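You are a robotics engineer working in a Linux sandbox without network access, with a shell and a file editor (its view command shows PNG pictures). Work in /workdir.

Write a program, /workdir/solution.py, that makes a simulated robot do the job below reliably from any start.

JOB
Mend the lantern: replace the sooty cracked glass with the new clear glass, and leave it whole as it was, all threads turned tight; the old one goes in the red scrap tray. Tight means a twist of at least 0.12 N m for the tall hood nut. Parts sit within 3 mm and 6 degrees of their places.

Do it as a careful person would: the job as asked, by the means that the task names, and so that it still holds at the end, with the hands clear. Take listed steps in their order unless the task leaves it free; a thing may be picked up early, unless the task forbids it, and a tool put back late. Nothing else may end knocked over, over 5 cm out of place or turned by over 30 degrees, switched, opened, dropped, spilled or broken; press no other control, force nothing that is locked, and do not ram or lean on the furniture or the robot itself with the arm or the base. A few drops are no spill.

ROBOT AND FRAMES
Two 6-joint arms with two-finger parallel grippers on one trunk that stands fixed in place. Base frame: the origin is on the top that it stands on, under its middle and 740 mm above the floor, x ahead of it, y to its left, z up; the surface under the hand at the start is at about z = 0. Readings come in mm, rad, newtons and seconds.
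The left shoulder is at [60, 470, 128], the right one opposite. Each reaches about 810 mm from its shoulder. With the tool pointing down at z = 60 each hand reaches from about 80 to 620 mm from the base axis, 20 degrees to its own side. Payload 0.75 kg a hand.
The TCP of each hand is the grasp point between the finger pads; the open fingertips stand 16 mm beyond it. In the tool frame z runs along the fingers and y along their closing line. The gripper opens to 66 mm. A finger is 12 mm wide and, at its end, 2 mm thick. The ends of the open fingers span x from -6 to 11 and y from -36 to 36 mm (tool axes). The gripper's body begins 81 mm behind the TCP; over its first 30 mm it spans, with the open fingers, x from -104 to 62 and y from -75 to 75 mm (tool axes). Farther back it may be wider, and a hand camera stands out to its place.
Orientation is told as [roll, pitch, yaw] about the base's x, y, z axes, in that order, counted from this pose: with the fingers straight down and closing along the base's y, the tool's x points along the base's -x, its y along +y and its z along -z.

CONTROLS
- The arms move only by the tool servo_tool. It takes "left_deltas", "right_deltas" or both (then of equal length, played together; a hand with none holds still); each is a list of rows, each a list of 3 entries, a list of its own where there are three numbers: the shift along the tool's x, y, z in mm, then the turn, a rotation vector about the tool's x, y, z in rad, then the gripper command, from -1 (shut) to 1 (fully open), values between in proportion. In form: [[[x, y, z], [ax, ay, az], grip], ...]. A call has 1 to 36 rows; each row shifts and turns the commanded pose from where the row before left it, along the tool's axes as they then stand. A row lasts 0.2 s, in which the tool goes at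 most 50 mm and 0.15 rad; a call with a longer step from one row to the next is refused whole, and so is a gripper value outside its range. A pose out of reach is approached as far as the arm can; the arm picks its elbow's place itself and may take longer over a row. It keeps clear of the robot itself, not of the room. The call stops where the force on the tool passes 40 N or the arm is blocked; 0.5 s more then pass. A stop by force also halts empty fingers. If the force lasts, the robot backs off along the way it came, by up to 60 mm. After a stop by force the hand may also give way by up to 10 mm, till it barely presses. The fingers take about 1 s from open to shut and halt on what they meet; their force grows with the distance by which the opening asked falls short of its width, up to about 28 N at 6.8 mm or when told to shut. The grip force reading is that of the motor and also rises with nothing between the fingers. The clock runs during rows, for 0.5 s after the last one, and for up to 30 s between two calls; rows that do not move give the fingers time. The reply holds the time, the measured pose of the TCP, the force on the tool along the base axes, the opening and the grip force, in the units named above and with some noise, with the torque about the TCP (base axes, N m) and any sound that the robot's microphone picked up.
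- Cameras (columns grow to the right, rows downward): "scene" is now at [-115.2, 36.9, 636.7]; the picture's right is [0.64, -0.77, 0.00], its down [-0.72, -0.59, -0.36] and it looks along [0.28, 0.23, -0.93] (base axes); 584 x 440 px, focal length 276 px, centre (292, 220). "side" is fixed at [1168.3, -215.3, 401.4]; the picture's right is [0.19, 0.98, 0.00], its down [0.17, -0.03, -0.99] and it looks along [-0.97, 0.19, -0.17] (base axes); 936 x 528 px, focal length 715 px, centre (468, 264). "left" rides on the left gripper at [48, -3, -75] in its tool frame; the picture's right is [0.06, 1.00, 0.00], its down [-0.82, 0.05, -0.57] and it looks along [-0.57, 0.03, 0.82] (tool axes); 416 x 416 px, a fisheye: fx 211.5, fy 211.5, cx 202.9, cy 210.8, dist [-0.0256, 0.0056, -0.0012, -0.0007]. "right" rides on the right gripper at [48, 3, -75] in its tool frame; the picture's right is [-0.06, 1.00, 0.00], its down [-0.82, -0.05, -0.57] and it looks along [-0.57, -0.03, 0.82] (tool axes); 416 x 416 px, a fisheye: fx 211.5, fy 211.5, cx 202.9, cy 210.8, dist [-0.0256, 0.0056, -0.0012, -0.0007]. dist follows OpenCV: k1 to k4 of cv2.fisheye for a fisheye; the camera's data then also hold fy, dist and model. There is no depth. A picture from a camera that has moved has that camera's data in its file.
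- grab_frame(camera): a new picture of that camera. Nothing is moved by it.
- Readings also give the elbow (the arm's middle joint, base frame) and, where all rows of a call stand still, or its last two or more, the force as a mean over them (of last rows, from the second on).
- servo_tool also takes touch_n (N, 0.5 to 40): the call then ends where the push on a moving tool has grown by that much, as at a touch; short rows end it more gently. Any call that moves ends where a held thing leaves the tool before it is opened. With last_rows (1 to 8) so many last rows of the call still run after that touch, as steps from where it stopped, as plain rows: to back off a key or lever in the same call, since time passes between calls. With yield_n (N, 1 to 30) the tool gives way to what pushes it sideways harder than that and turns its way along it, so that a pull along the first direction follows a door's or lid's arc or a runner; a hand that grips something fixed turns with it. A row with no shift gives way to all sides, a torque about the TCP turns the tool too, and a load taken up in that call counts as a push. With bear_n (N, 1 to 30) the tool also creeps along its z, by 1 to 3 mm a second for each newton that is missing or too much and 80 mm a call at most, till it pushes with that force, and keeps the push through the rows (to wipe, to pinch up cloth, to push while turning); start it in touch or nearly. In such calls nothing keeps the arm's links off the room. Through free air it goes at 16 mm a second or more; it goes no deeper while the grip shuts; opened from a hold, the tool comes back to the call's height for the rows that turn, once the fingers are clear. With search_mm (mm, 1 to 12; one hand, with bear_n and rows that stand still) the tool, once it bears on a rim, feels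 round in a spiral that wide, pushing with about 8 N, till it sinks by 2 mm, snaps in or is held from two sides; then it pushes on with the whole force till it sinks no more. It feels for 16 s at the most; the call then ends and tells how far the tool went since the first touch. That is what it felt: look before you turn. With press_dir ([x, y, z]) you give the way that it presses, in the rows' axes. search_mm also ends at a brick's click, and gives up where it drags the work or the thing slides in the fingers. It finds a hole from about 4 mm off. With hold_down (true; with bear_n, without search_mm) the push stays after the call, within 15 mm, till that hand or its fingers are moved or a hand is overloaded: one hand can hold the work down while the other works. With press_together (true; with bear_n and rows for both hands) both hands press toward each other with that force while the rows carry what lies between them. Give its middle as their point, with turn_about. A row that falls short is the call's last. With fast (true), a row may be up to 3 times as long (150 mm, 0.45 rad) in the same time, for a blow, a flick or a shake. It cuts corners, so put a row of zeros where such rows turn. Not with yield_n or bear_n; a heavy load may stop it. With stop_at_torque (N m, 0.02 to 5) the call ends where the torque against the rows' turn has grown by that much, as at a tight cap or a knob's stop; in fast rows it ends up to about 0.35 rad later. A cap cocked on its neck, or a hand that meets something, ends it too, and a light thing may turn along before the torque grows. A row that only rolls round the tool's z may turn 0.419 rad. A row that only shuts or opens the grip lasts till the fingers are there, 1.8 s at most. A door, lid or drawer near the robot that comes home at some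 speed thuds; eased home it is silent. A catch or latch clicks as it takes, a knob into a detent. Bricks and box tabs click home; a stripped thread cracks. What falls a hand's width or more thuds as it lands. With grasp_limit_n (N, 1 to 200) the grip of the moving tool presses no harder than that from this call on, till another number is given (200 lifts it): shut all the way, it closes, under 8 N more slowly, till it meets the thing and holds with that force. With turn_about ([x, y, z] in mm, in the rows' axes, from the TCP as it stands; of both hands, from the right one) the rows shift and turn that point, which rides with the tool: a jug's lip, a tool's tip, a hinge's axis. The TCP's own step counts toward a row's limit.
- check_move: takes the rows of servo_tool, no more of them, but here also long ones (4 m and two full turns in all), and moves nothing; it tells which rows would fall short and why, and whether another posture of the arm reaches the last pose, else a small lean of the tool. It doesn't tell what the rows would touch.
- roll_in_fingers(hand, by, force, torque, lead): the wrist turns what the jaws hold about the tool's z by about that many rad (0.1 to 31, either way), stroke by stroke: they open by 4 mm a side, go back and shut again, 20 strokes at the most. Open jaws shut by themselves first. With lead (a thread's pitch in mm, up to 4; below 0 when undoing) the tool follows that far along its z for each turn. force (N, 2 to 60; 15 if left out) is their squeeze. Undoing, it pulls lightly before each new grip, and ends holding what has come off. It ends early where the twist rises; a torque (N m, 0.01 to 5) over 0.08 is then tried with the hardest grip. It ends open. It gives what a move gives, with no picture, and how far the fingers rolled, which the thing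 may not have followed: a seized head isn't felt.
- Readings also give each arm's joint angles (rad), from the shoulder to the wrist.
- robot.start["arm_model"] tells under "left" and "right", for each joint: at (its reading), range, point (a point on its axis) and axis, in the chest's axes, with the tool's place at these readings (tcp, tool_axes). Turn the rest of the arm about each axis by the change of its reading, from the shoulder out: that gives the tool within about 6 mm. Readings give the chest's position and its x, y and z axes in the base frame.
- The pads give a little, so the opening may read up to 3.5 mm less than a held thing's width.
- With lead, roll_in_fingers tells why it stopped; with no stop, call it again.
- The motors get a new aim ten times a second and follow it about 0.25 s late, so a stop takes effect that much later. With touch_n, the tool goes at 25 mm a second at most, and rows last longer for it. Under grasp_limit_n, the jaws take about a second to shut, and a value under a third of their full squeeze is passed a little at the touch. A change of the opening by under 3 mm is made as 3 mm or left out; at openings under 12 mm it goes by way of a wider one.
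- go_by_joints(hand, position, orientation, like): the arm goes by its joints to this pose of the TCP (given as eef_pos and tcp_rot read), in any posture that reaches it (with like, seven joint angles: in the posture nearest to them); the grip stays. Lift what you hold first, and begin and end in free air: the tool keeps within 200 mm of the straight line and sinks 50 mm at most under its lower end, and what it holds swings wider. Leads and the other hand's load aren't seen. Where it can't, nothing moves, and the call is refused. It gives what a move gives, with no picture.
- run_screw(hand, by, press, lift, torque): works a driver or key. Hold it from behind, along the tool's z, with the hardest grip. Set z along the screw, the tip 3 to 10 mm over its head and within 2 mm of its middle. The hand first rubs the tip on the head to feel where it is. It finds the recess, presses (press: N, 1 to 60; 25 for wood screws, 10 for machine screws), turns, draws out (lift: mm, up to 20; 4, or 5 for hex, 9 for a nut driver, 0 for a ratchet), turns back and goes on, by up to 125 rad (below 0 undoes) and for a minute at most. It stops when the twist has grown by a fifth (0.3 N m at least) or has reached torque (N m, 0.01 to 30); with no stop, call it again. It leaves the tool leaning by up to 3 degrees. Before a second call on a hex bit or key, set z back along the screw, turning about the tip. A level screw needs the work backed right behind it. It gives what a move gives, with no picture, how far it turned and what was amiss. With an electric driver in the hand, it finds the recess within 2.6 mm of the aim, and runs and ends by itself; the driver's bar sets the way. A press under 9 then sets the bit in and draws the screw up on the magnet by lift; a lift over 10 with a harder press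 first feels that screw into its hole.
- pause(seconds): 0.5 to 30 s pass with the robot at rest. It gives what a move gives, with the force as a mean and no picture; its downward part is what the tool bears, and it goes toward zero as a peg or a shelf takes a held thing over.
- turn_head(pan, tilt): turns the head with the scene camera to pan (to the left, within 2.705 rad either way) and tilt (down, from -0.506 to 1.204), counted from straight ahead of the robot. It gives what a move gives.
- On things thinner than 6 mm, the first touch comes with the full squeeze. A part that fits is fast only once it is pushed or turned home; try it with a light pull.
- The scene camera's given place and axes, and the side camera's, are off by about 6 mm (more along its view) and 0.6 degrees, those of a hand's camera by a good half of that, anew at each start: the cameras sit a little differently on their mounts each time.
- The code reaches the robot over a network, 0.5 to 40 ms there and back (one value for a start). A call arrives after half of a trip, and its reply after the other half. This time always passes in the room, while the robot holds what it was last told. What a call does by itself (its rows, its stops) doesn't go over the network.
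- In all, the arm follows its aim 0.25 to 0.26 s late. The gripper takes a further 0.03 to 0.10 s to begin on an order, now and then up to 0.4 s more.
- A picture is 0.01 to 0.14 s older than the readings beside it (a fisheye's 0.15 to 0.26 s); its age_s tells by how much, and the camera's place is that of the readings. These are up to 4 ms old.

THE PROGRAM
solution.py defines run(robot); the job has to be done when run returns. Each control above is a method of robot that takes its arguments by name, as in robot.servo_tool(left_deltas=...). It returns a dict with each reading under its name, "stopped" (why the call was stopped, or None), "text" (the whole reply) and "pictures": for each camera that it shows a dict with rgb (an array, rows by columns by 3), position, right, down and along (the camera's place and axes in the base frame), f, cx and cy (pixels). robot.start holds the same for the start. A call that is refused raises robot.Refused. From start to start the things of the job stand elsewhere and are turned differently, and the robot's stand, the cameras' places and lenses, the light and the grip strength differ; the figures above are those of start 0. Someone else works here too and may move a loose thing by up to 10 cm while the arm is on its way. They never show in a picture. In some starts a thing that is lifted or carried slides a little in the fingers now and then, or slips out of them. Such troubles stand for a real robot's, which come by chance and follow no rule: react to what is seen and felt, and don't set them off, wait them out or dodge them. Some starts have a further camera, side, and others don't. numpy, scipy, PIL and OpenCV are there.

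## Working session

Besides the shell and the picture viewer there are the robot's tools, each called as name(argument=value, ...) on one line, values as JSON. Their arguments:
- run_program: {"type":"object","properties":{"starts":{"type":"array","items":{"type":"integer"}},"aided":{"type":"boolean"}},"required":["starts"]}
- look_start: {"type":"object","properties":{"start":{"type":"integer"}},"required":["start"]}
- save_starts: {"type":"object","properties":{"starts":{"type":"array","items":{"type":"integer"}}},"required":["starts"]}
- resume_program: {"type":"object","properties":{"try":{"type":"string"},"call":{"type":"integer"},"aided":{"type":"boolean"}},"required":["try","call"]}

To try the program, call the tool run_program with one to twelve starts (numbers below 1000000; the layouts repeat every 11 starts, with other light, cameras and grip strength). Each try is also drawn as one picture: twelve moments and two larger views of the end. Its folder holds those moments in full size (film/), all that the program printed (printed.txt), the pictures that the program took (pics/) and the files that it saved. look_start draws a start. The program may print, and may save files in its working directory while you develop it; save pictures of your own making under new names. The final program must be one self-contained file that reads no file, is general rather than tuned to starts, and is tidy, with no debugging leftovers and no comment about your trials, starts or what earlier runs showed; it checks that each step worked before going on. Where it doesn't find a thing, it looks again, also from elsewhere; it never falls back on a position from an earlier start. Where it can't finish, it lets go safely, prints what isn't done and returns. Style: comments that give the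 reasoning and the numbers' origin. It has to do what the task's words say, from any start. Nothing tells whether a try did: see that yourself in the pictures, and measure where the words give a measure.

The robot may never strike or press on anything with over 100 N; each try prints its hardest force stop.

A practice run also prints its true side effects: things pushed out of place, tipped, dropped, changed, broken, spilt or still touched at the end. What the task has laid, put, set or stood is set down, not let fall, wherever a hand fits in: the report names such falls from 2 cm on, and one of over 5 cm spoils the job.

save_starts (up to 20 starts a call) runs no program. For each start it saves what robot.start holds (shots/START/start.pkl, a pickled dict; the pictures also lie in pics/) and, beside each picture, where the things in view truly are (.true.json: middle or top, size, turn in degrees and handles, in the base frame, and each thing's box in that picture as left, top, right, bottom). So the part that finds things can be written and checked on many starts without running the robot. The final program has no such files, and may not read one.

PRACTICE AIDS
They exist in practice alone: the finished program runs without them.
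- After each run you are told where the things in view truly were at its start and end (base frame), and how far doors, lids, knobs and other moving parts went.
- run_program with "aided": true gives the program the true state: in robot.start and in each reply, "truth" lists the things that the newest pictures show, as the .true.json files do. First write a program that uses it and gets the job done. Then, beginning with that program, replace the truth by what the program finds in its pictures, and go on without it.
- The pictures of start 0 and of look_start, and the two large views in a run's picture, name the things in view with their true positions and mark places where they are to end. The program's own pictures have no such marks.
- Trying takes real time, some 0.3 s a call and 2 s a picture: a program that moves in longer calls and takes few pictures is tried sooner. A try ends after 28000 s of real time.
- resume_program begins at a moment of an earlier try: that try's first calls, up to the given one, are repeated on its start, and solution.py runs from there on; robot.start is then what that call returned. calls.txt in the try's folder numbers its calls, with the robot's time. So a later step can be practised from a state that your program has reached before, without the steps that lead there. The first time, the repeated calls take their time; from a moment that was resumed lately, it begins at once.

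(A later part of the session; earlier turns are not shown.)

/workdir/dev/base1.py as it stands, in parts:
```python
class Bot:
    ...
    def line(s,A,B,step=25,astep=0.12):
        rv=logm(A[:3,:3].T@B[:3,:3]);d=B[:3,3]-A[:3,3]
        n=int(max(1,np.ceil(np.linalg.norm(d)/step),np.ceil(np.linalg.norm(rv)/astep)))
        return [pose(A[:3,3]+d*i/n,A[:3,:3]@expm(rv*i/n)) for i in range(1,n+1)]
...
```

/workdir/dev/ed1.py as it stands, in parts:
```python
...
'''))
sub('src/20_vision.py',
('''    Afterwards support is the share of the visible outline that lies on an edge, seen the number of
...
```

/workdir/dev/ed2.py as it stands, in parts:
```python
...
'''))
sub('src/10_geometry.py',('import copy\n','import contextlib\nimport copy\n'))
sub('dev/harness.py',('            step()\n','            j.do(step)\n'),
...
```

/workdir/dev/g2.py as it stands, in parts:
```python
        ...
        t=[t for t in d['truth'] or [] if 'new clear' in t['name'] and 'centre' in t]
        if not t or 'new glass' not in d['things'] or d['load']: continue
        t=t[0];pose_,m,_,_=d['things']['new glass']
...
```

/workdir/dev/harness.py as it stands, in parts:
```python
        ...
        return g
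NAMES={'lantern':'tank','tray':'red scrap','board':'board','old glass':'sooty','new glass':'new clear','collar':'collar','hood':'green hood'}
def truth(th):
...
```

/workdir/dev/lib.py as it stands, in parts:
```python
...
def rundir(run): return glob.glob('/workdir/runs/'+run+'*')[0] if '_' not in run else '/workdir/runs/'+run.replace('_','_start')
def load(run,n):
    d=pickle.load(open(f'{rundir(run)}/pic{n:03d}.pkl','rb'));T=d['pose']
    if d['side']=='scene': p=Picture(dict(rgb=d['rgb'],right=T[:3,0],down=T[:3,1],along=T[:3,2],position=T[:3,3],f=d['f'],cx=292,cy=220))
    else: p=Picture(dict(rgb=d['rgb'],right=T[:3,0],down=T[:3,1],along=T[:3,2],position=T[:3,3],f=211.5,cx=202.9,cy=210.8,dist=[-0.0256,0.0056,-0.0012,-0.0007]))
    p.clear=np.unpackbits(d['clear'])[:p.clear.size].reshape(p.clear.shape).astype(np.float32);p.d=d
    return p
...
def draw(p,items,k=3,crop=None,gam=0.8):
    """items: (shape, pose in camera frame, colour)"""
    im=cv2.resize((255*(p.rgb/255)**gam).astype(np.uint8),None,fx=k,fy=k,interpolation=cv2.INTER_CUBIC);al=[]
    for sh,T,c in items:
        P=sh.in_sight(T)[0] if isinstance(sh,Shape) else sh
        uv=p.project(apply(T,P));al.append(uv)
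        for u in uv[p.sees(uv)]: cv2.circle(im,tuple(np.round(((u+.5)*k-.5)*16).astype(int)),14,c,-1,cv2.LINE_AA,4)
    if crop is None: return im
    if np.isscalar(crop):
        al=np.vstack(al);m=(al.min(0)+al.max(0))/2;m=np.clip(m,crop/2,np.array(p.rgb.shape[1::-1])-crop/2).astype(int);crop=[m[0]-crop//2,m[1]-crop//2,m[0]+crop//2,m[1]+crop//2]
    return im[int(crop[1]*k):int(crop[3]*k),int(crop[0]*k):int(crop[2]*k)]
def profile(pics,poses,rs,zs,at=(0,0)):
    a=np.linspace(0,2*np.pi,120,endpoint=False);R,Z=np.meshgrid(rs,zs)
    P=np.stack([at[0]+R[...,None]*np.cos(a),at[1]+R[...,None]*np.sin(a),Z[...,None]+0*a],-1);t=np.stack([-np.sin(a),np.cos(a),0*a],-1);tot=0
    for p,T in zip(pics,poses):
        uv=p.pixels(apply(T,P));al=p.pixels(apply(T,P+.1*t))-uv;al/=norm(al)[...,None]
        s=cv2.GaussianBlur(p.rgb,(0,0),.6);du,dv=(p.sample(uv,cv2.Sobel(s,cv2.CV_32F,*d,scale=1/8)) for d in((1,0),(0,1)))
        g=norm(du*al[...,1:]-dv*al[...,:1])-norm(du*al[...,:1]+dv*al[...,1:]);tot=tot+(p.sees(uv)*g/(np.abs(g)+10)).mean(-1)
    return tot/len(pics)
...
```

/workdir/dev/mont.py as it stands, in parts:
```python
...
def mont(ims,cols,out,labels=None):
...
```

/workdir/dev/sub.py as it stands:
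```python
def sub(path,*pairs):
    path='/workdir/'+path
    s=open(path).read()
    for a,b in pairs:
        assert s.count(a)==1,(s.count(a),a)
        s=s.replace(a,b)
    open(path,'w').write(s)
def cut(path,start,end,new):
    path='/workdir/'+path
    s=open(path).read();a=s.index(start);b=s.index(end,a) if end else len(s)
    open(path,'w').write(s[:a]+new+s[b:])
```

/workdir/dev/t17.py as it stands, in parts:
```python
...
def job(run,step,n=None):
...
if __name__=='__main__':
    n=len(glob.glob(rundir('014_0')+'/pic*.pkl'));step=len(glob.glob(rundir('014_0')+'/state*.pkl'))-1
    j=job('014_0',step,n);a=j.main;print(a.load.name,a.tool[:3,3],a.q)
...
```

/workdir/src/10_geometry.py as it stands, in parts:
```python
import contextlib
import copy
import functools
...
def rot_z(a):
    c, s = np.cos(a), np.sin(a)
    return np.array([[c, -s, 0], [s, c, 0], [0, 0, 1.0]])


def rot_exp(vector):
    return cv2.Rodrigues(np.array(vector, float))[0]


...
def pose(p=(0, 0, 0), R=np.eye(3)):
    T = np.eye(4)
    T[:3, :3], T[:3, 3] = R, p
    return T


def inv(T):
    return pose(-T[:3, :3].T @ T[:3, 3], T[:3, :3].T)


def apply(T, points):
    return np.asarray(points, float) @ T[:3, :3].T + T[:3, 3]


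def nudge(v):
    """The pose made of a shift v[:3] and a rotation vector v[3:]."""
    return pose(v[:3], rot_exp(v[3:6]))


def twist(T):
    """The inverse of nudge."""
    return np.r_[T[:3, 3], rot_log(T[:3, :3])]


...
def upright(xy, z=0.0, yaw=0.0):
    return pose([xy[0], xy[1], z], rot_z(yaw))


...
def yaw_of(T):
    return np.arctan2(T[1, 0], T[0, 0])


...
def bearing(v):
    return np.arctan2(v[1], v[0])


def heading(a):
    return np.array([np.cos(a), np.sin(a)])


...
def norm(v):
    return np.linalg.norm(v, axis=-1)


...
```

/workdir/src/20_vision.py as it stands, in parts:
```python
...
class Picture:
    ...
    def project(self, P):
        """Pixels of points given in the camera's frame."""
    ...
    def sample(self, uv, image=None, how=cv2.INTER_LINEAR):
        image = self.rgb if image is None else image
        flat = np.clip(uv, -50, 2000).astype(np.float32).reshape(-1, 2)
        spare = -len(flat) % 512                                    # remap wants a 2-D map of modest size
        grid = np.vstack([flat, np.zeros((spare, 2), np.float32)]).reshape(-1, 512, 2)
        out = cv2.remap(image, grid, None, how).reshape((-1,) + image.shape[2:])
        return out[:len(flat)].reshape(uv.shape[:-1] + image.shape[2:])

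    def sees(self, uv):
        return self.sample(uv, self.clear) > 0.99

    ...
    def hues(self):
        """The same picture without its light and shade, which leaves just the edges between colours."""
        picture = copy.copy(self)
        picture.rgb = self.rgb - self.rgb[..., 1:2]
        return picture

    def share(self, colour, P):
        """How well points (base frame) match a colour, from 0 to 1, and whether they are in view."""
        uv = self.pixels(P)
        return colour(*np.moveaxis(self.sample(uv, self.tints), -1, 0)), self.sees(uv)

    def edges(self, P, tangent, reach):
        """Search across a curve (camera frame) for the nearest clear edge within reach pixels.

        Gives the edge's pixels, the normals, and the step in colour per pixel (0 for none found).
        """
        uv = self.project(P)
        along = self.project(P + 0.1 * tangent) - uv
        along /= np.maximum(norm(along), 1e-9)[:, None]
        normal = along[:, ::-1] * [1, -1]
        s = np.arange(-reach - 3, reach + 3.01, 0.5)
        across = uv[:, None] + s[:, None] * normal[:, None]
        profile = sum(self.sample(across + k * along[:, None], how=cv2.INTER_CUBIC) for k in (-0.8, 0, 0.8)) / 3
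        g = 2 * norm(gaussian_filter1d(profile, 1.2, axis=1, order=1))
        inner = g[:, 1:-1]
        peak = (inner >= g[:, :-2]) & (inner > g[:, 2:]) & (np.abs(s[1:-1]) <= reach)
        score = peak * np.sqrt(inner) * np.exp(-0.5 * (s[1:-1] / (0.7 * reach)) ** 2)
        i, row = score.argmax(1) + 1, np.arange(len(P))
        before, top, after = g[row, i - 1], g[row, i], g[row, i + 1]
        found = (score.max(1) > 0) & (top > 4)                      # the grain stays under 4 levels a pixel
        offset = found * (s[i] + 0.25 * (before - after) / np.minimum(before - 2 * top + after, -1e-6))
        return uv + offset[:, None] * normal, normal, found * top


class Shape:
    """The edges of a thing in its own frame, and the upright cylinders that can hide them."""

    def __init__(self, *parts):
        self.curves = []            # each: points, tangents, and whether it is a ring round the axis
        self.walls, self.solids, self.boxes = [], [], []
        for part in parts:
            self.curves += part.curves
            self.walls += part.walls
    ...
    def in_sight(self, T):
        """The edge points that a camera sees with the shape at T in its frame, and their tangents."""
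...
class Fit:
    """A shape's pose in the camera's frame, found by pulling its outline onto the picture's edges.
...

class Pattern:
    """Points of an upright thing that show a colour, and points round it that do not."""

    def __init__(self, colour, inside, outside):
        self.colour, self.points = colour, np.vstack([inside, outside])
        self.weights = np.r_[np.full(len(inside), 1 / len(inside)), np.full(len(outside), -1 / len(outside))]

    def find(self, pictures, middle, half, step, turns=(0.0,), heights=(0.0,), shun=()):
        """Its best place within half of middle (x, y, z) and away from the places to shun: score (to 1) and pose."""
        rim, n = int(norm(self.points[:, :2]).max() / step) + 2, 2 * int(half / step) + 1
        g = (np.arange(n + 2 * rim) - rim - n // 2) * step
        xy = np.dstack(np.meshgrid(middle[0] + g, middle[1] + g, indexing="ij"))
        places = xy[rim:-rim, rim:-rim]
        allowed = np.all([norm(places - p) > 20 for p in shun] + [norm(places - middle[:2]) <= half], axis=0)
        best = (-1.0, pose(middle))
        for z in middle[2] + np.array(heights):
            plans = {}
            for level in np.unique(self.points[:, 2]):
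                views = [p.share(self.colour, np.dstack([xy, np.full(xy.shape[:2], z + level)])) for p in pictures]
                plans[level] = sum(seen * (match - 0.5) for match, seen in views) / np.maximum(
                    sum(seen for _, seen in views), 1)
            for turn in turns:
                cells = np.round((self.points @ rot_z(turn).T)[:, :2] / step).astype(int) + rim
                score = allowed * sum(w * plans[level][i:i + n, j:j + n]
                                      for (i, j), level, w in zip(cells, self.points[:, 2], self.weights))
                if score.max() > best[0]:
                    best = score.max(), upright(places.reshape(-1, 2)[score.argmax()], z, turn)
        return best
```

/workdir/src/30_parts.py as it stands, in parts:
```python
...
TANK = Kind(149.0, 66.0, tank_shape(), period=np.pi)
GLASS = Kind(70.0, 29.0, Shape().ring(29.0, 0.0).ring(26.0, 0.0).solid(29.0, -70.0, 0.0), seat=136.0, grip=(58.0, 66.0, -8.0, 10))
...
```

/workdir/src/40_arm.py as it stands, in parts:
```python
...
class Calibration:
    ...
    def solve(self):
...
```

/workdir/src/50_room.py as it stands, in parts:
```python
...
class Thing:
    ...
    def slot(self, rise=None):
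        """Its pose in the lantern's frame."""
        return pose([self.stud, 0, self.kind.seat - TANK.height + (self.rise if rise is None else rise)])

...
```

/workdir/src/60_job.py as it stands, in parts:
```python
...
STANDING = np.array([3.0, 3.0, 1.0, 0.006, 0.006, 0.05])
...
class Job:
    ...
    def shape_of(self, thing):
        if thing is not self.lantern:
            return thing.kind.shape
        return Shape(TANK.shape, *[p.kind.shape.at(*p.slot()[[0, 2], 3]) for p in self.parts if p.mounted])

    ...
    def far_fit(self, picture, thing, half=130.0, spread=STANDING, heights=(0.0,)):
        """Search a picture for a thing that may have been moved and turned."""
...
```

```bash
cd /workdir; grep probe runs/018_start39/log.txt | cut -c1-190 | head -16
```

```text
[745 995s p0] probe [-273.8 -187.6   99.7] [ 0.  -0.6  3.8] 65.50 [([335.0, -412.0, 15.0], 0), ([-274.0, -189.0, 15.0], 0)]
[749 998s p1] probe [-272.8 -187.6   97.3] [ 0.1 -0.2  2.2] 31.70 [([335.0, -412.0, 15.0], 0), ([-274.0, -189.0, 15.0], 0)]
[751 999s p1] probe [-271.7 -192.5   59.9] [-1.  -0.1  2.8] 31.70 [([335.0, -412.0, 15.0], 0), ([-274.0, -189.0, 15.0], 0)]
[755 1001s p2] probe [-270.3 -190.2   54. ] [ 5.7 -4.1  0.6] 31.70 [([335.0, -412.0, 15.0], 0), ([-274.0, -189.0, 15.0], 0)]
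[757 1002s p2] probe [-273.1 -189.9   54.2] [ 5.1 -4.5 -0.1] 31.70 [([335.0, -412.0, 15.0], 0), ([-274.0, -189.0, 15.0], 0)]
[759 1003s p2] probe [-273.1 -189.6   33.1] [-0.9  0.8  3.1] 31.70 [([335.0, -412.0, 15.0], 0), ([-324.0, -160.0, 15.0], 180)]
[761 1004s p2] probe [-273.5 -191.6   27.9] [ 2.1 -2.4  1.7] 31.70 [([335.0, -412.0, 15.0], 0), ([-324.0, -160.0, 15.0], 180)]
[763 1005s p2] probe [-273.6 -191.8   27.6] [ 2.1 -1.7  1.1] 31.70 [([335.0, -412.0, 15.0], 0), ([-324.0, -160.0, 15.0], 180)]
[765 1006s p2] probe [-272.  -190.6   27.9] [-4.6  3.  -2. ] 31.70 [([335.0, -412.0, 15.0], 0), ([-324.0, -160.0, 15.0], 180)]
[767 1006s p2] probe [-273.1 -190.2   28.4] [ 5.6 -4.4  0.1] 31.70 [([335.0, -412.0, 15.0], 0), ([-324.0, -160.0, 15.0], 180)]
[769 1009s p2] probe [-273.4 -189.5   29. ] [ 5.2 -4.   0.7] 0.00 [([335.0, -412.0, 15.0], 0), ([-324.0, -160.0, 15.0], 180)]
[771 1011s p2] probe [-273.3 -189.3   29. ] [-0.3  0.2  0.1] 32.00 [([335.0, -412.0, 15.0], 0), ([-324.0, -160.0, 15.0], 180)]
[773 1012s p2] probe [-271.9 -191.    51.3] [-0.8  0.3 -4.9] 32.00 [([335.0, -412.0, 15.0], 0), ([-324.0, -160.0, 15.0], 180)]
[775 1014s p2] probe [-272.  -191.2   99.9] [-1.1  0.6 -3.3] 32.00 [([335.0, -412.0, 15.0], 0), ([-324.0, -160.0, 15.0], 180)]
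[779 1017s p3] probe [-229.6 -231.2  154.8] [-6.9  4.8  0.8] 32.00 [([335.0, -412.0, 15.0], 0), ([-324.0, -160.0, 15.0], 180)]
```

```bash
cd /workdir/dev; cat > g5.py <<'E'
from t17 import *
ims=[]
for n in (68,73,74):
    j=job('017_39',6,n);p=load('017_39',n);sh=j.shape_of(j.lantern)
    f=j.far_fit(p,j.lantern);C=f.pose
    P,t=sh.in_sight(C);k=p.sees(p.project(apply(C,P)));P,t=P[k],t[k]
    uv,nm,s=p.edges(apply(C,P),t@C[:3,:3].T,1.5);m=((uv-p.project(apply(C,P)))*nm).sum(1);met=(s>0)&(abs(m)<.6)
    r=norm(P[:,:2])
    print(n,'%.2f'%f.support,[(nme,k.sum(),'%.2f %.2f'%(met[k].mean(),(s[k]>0).mean())) for nme,k in (('deck',P[:,2]<-80),('out',abs(r-29)<.1),('in',abs(r-26)<.1),('stud',(r>40)&(P[:,2]>-80)))])
    for nme,s2,g in (('tank',TANK.shape,C),('glass',GLASS.shape,C@j.old.slot())):
        f2=Fit(p,s2,g,STANDING);print('   ',nme,'%.2f'%f2.support,twist(inv(g)@f2.pose)[:3])
    ims.append(draw(p,[(P[met],C,(0,255,0)),(P[~met],C,(255,0,0))],3,170))
mont(ims,3,'m.png')
E
python3 g5.py; cd ../runs; for s in 33 34 38 39 40 43; do echo $s $(grep -E '\] near lantern' 017_start$s/log.txt | awk '{print $6}' | sort -n | awk '{a[NR]=$1} END{print a[1],a[2],a[3],a[int(NR/10)+1],a[int(NR/2)],NR}'); done
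```

```text
68 0.58 [('deck', np.int64(104), '0.71 0.95'), ('out', np.int64(88), '0.89 0.98'), ('in', np.int64(79), '0.39 0.67'), ('stud', np.int64(80), '0.24 0.64')]
    tank 0.51 [-1.08  0.63  1.  ]
    glass 0.71 [0.17 0.1  0.11]
73 0.65 [('deck', np.int64(112), '0.64 1.00'), ('out', np.int64(63), '0.81 0.98'), ('in', np.int64(55), '0.67 0.89'), ('stud', np.int64(42), '0.43 0.69')]
    tank 0.57 [-0.13 -1.25  1.54]
    glass 0.76 [-0.08 -0.05 -0.11]
74 0.61 [('deck', np.int64(99), '0.64 0.91'), ('out', np.int64(88), '0.75 1.00'), ('in', np.int64(79), '0.73 0.91'), ('stud', np.int64(80), '0.30 0.49')]
    tank 0.46 [-0.04 -0.85  0.36]
    glass 0.79 [0.35 0.4  0.72]
33 0.48 0.65 0.71 0.74 0.87 44
34 0.60 0.61 0.63 0.65 0.83 55
38 0.68 0.74 0.74 0.74 0.84 27
39 0.45 0.47 0.49 0.53 0.75 65
40 0.59 0.59 0.64 0.79 0.87 55
43 0.59 0.72 0.78 0.78 0.88 27
```

View /workdir/dev/m.png

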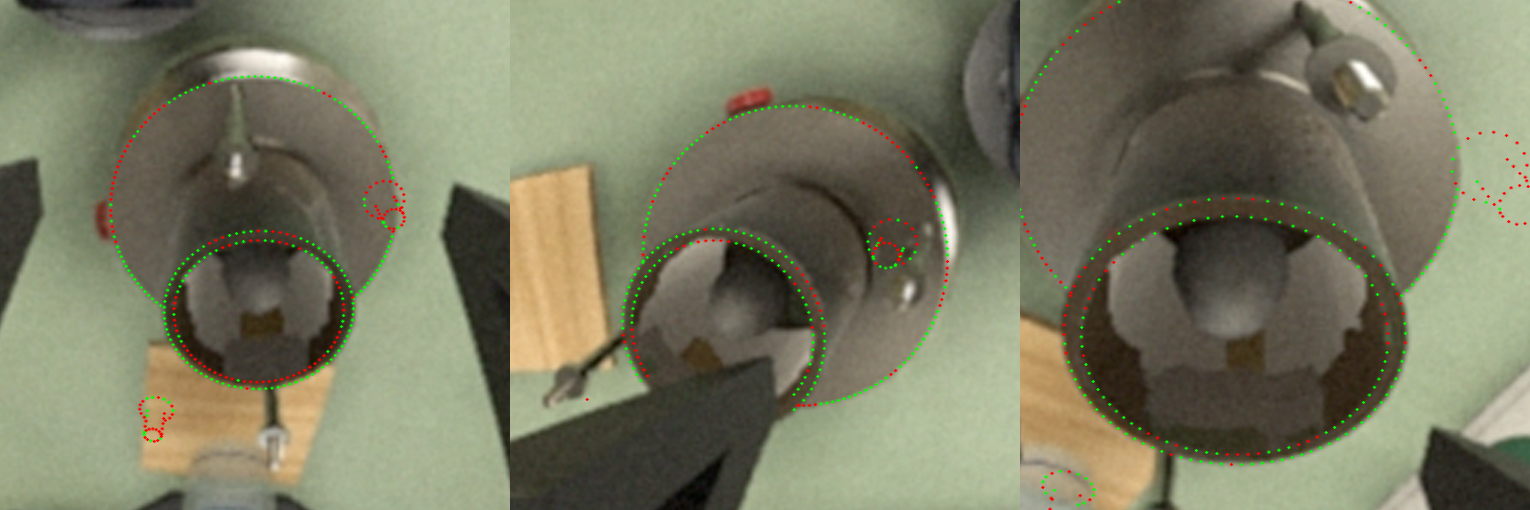

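```bash
cd /workdir; cp -r src dev/src_017; cd dev; cat > ed4.py <<'E'
from sub import *
V='src/20_vision.py'
sub(V,('''    def edges(self, P, tangent, reach):
        """Search across a curve (camera frame) for the nearest clear edge within reach pixels.

        Gives the edge's pixels, the normals, and the step in colour per pixel (0 for none found).
        """''','''    def edges(self, P, tangent, dark, reach):
        """Search across a curve (camera frame) for the nearest clear edge, or dark line, within reach pixels.

        Gives the edge's pixels, the normals, and the step in colour per pixel (0 for none found).
        """'''),
('''        g = 2 * norm(gaussian_filter1d(profile, 1.2, axis=1, order=1))
''','''        g = 2 * norm(gaussian_filter1d(profile, 1.2, axis=1, order=1))
        g[dark] = np.maximum(12 * gaussian_filter1d(profile[dark].mean(2), 1.6, axis=1, order=2, truncate=6), 0)
'''))
cut(V,'class Shape:','class Pattern:','''Curve = collections.namedtuple("Curve", "points tangents dark centred")


class Shape:
    """The edges of a thing in its own frame, and the cylinders along its z that can hide them."""

    def __init__(self, *parts):
        self.curves, self.inner, self.walls, self.solids, self.boxes = [], [], [], [], []
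        for part in parts:
            self.curves += part.curves
            self.walls += part.walls
            self.solids += part.solids

    def ring(self, r, z, x=0.0, arc=(0, 2 * np.pi), dark=False, bore=0.0):
        """An edge, or a thin dark line.  With a bore it lies inside a tube, and shows through its open top."""
        n = int(np.clip(r * 3, 14, 150) * (arc[1] - arc[0]) / (2 * np.pi)) + 1
        a = arc[0] + (np.arange(n) + 0.5) * (arc[1] - arc[0]) / n
        curve = Curve(np.column_stack([x + r * np.cos(a), r * np.sin(a), np.full(n, float(z))]),
                      np.column_stack([-np.sin(a), np.cos(a), 0 * a]), np.full(n, dark), x == 0)
        if bore:
            self.inner.append((curve, bore))
        else:
            self.curves.append(curve)
        return self

    def edge(self, a, b, n):
        along = np.subtract(b, a) / norm(np.subtract(b, a))
        self.curves.append(Curve(np.linspace(a, b, n), np.tile(along, (n, 1)), np.zeros(n, bool), False))
        return self

    def box(self, length, width, height, flare=0.0):
        """A plain box under the origin, narrower by flare at its foot.  Only its outline against the table counts."""
        self.boxes.append((np.array([length, width]) / 2, height, flare))
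        return self

    def solid(self, r, low, high, x=0.0):
        self.solids.append((x, r, low, high))
        return self

    def post(self, r, low, high, x=0.0):
        """A solid whose side shows an outline, which depends on where it is seen from."""
        self.walls.append((x, r, low, high))
        return self.solid(r, low, high, x)

    def at(self, x, z):
        """A copy that stands elsewhere in the plane y = 0."""
        other = Shape()
        other.curves = [c._replace(points=c.points + [x, 0, z], centred=c.centred and x == 0) for c in self.curves]
        other.walls, other.solids = ([(u + x, r, low + z, high + z) for u, r, low, high in cylinders]
                                     for cylinders in (self.walls, self.solids))
        return other

    def rings(self):
        """Just the rings round the axis, which look alike however it is turned."""
        part = Shape()
        part.curves, part.solids = [c for c in self.curves if c.centred], self.solids
        return part

    def hides(self, P, eye):
        sight = eye - P
        rise = np.where(np.abs(sight[:, 2]) < 1e-9, 1e-9, sight[:, 2])
        hidden = np.zeros(len(P), bool)
        for x, r, low, high in self.solids:                     # each taken 0.15 small, so as not to hide its own rim
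            a, b = (low + 0.15 - P[:, 2]) / rise, (high - 0.15 - P[:, 2]) / rise
            first, last = np.maximum(np.minimum(a, b), 0), np.minimum(np.maximum(a, b), 1)
            off = P[:, :2] - [x, 0]
            t = np.clip(-(off * sight[:, :2]).sum(1) / np.maximum(norm(sight[:, :2]) ** 2, 1e-9), first, last)
            hidden |= (last > first) & (norm(off + t[:, None] * sight[:, :2]) < r - 0.15)
        return hidden

    def in_sight(self, T):
        """What a camera sees of the edges with the shape at T in its frame, as one Curve with flags for each point."""
        eye, outline = inv(T)[:3, 3], Shape(self)
        for x, r, low, high in self.walls:
            to_eye = eye[:2] - [x, 0]
            if norm(to_eye) > max(1.3 * r, 0.15 * abs(eye[2] - high)):      # seen end on, a side has no outline
                for side in (-1, 1):
                    px, py = [x, 0] + r * heading(bearing(to_eye) + side * np.arccos(r / norm(to_eye)))
                    outline.edge((px, py, low + 1), (px, py, high - 1), int((high - low) / 4) + 2)
        for (half, height, flare), axis, side in itertools.product(self.boxes, (0, 1), (-1, 1)):
            foot = (side * eye[axis] - half[axis]) * height > flare * eye[2]        # that wall's outside is in view
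            ends = np.full((2, 3), -height * foot)
            ends[:, axis] = side * (half[axis] - flare * foot)
            ends[:, 1 - axis] = (half[1 - axis] - 14) * np.array([-1, 1])           # short of its rounded corners
            outline.edge(*ends, 40)
        keep = [~self.hides(np.concatenate([c.points for c in outline.curves]), eye)]
        for curve, bore in self.inner:
            P = curve.points
            at_top = P[:, :2] + (eye[:2] - P[:, :2]) * P[:, 2:] / np.minimum(P[:, 2:] - eye[2], -1e-9)
            outline.curves.append(curve)
            keep.append((eye[2] > 0) & (norm(at_top) < bore - 1.5))
        columns = zip(*[c._replace(centred=np.full(len(c.points), c.centred)) for c in outline.curves])
        return Curve(*[np.concatenate(column)[np.concatenate(keep)] for column in columns])


def disc(radius, step):
    g = np.arange(-np.ceil(radius / step), np.ceil(radius / step) + 1) * step
    points = np.dstack(np.meshgrid(g, g)).reshape(-1, 2)
    return points[norm(points) <= radius + step / 2]


def offsets(sideways=0.0, step=1.0, heights=(0.0,), turns=(0.0,), tilts=0.0):
    """Poses to try round a guess: a disc of shifts, at each of some heights, turns and tilts."""
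    spins = [rot_exp([*tilt, 0]) @ rot_z(turn) for tilt in disc(tilts, 0.03) for turn in turns]
    shifts = np.array([(x, y, z) for x, y in disc(sideways, step) for z in heights])
    trials = np.tile(np.eye(4), (len(spins), len(shifts), 1, 1))
    trials[..., :3, :3], trials[..., :3, 3] = np.array(spins)[:, None], shifts
    return trials.reshape(-1, 4, 4)


def search(picture, shape, guess, trials, count=3):
    """Of the poses guess @ trial (camera frame), the few distinct ones whose outline meets most edges."""
    curve = shape.in_sight(guess)
    if len(curve.points) < 6:
        return [guess]
    P, tangent, dark, _ = (column[::max(1, len(column) // 70)] for column in curve)
    poses = guess @ trials

    def pixels(points):
        return picture.project(points @ poses[:, :3, :3].transpose(0, 2, 1) + poses[:, None, :3, 3])

    uv = pixels(P)
    along = pixels(P + 0.1 * tangent) - uv
    along /= np.maximum(norm(along), 1e-9)[..., None]
    du, dv, hollow = (picture.sample(uv, image) for image in picture.slopes)
    across = norm(du * along[..., 1:] - dv * along[..., :1]) - norm(du * along[..., :1] + dv * along[..., 1:])
    across = np.where(dark, hollow, across)
    seen = picture.sees(uv)
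    # Capped, so that a whole faint outline beats a few glaring edges.
    score = (seen * across / (np.abs(across) + 4)).sum(1) / np.maximum(seen.sum(1), 0.6 * uv.shape[1])
    best = []
    while len(best) < count and score.max() > -2:
        best.append(poses[score.argmax()])
        score[norm(uv - uv[score.argmax()]).mean(1) < 3] = -2
    return best


class Fit:
    """A shape's pose in the camera's frame, found by pulling its outline onto the picture's edges.

    spread tells how far the first guess may be off: shift along and turn about the shape's own axes.  Afterwards
      support   is the share of the visible outline that lies on an edge, and contrast the same with faint edges
                counting less; keyed is the support of just those edges that tell how the shape is turned;
      seen      is the number of points in the picture, and shown their share of all that face the camera;
      info      is the inverse covariance that the picture alone gives to the pose.
    """
    EDGE_NOISE = 0.25       # px, scatter of single edge points about a true outline

    def __init__(self, picture, shape, guess, spread, reaches=(5, 3, 2, 1.5)):
        self.pose, prior = guess, np.diag(1 / np.square(spread))
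        self.info = np.zeros((6, 6))
        for reach in reaches:
            curve = shape.in_sight(self.pose)
            keep = picture.sees(picture.project(apply(self.pose, curve.points))) if len(curve.points) else curve.dark
            P, tangent, dark, centred = (column[keep] for column in curve)
            self.seen, self.shown = len(P), len(P) / max(len(keep), 1)
            if self.seen < 6:
                self.support = self.contrast = self.keyed = 0.0
                return
            uv, normal, step = picture.edges(apply(self.pose, P), tangent @ self.pose[:3, :3].T, dark, reach)

            def misses(T):
                return ((picture.project(apply(T, P)) - uv) * normal).sum(1)

            noise = max(self.EDGE_NOISE, reach / 6)
            for scale in noise * np.array([4, 2, 1.4, 1, 1]):       # from lenient to strict with outliers
                miss = misses(self.pose)
                J = np.column_stack([(misses(self.pose @ nudge(d)) - miss) / 1e-4 for d in np.eye(6) * 1e-4])
                weight = np.minimum(step / 16, 1) ** 2 / (1 + (miss / scale) ** 2) / noise ** 2
                self.info = J.T @ (J * weight[:, None])
                pull = J.T @ (weight * miss) + prior @ twist(inv(guess) @ self.pose)
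                self.pose = self.pose @ nudge(-np.linalg.solve(self.info + prior, pull))
        met = (step > 0) & (np.abs(misses(self.pose)) < 0.6)
        self.support, self.contrast = met.mean(), np.mean(met * np.minimum(step / 30, 1))
        self.keyed = met[~centred].sum() / max((~centred).sum(), 12)

    @property
    def merit(self):
        """For choosing among fits: a handful of points lie on edges by chance."""
        return self.support * min(self.seen / 30, 1)


def locate(picture, shape, guess, spread, trials, reaches=(4, 2.5, 1.5)):
    """The best fit from several offsets (base axes) to a guess (base frame); its place is its pose in the base frame."""
    picture = picture.hues if shape.boxes else picture
    axes = pose(R=guess[:3, :3])
    starts = search(picture, shape, inv(picture.pose) @ guess, inv(axes) @ trials @ axes)
    fit = best_of(Fit(picture, shape, T, spread, reaches) for T in starts)
    fit.place = picture.pose @ fit.pose
    return fit


def best_of(fits):
    return max(fits, key=lambda fit: fit.merit)


''')
sub(V,('''        picture.rgb = self.rgb - self.rgb[..., 1:2]
        return picture
''','''        picture.rgb = self.rgb - self.rgb[..., 1:2]
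        vars(picture).pop("slopes", None)
        return picture

    @functools.cached_property
    def slopes(self):
        """The colours' change per pixel to the right and downward, and how much darker a pixel is than its neighbours."""
        soft = cv2.GaussianBlur(self.rgb, (0, 0), 0.9)
        du, dv = (cv2.Sobel(soft, cv2.CV_32F, *d, scale=1 / 8) for d in ((1, 0), (0, 1)))
        return du, dv, 2 * cv2.Laplacian(soft.mean(2), cv2.CV_32F)
'''))
sub('src/10_geometry.py',('import contextlib\n','import collections\nimport contextlib\n'))
E
python3 ed4.py; cat sub.py; sed -i 's/P=sh.in_sight(T)\[0\]/P=sh.in_sight(T).points/' lib.py
cat > g6.py <<'E'
from t17 import *
# measure the rods: pictures of the lantern with no hood and collar
tot={};rs=np.arange(1.0,4.1,.25);zs=np.arange(-80,-16,8.)
acc=np.zeros((len(zs),len(rs)));cnt=acc.copy();ims=[]
for run in ('017_33','017_34','017_38','017_40','017_43','017_39'):
    for f in sorted(glob.glob(rundir(run)+'/pic*.pkl')):
        d=pickle.load(open(f,'rb'));th=d['things']
        if th['collar'][1] or th['hood'][1] or d['load'] or th['lantern'][0] is None: continue
        if norm(d['pose'][:2,3]-th['lantern'][0][:2,3])>120: continue
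        if run=='017_39' and d['side']=='left': continue
        p=load(run,d['n']);sh=Shape(TANK.shape,GLASS.shape.at(0,-13)) if th['old glass'][1] or th['new glass'][1] else TANK.shape
        ft=locate(p,sh,upright(th['lantern'][0][:2,3],149,yaw_of(th['lantern'][0])),STANDING,offsets(5,1,turns=(-.05,0,.05)))
        if ft.support<.65: continue
        for i,z in enumerate(zs):
            for k,r in enumerate(rs):
                s=Shape();s.solids=sh.solids[:];s.walls=[(x,r,z-1,z+9) for x in(-52,52)];s.ring(1,-200)
                c=s.in_sight(ft.pose)
                if not len(c.points): continue
                kk=p.sees(p.project(apply(ft.pose,c.points)))
                if not kk.any(): continue
                uv,nm,st=p.edges(apply(ft.pose,c.points[kk]),c.tangents[kk]@ft.pose[:3,:3].T,c.dark[kk],1.5)
                m=((uv-p.project(apply(ft.pose,c.points[kk])))*nm).sum(1)
                acc[i,k]+=((st>0)&(abs(m)<.6)).sum();cnt[i,k]+=kk.sum()
        if len(ims)<6 and d['n']%2: ims.append(draw(p,[(sh,ft.pose,(0,255,0))],2.5,190))
print(rs);print(np.column_stack([zs,acc/np.maximum(cnt,1),cnt[:,0]]));mont(ims,3,'m.png')
E
python3 g6.py
```

```text
def sub(path,*pairs):
    path='/workdir/'+path
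    s=open(path).read()
    for a,b in pairs:
        assert s.count(a)==1,(s.count(a),a)
        s=s.replace(a,b)
    open(path,'w').write(s)
def cut(path,start,end,new):
    path='/workdir/'+path
    s=open(path).read();a=s.index(start);b=s.index(end,a) if end else len(s)
    open(path,'w').write(s[:a]+new+s[b:])
[1.   1.25 1.5  1.75 2.   2.25 2.5  2.75 3.   3.25 3.5  3.75 4.  ]
[[-80.     0.42   0.43   0.37   0.47   0.46   0.65   0.51   0.46   0.47   0.42   0.23   0.17   0.21  78.  ]
 [-72.     0.38   0.33   0.35   0.47   0.57   0.65   0.62   0.6    0.5    0.4    0.23   0.16   0.21  91.  ]
 [-64.     0.37   0.32   0.28   0.44   0.62   0.63   0.7    0.67   0.55   0.39   0.25   0.16   0.15 103.  ]
 [-56.     0.28   0.26   0.28   0.35   0.52   0.61   0.62   0.64   0.58   0.44   0.31   0.27   0.2  113.  ]
 [-48.     0.25   0.21   0.18   0.24   0.35   0.54   0.62   0.61   0.51   0.37   0.29   0.21   0.18 134.  ]
 [-40.     0.24   0.2    0.11   0.14   0.29   0.47   0.65   0.66   0.54   0.36   0.23   0.13   0.12 127.  ]
 [-32.     0.3    0.34   0.19   0.24   0.31   0.44   0.63   0.65   0.56   0.37   0.21   0.08   0.06  88.  ]
 [-24.     0.31   0.33   0.17   0.17   0.39   0.35   0.6    0.76   0.62   0.48   0.38   0.13   0.08  16.  ]]
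```

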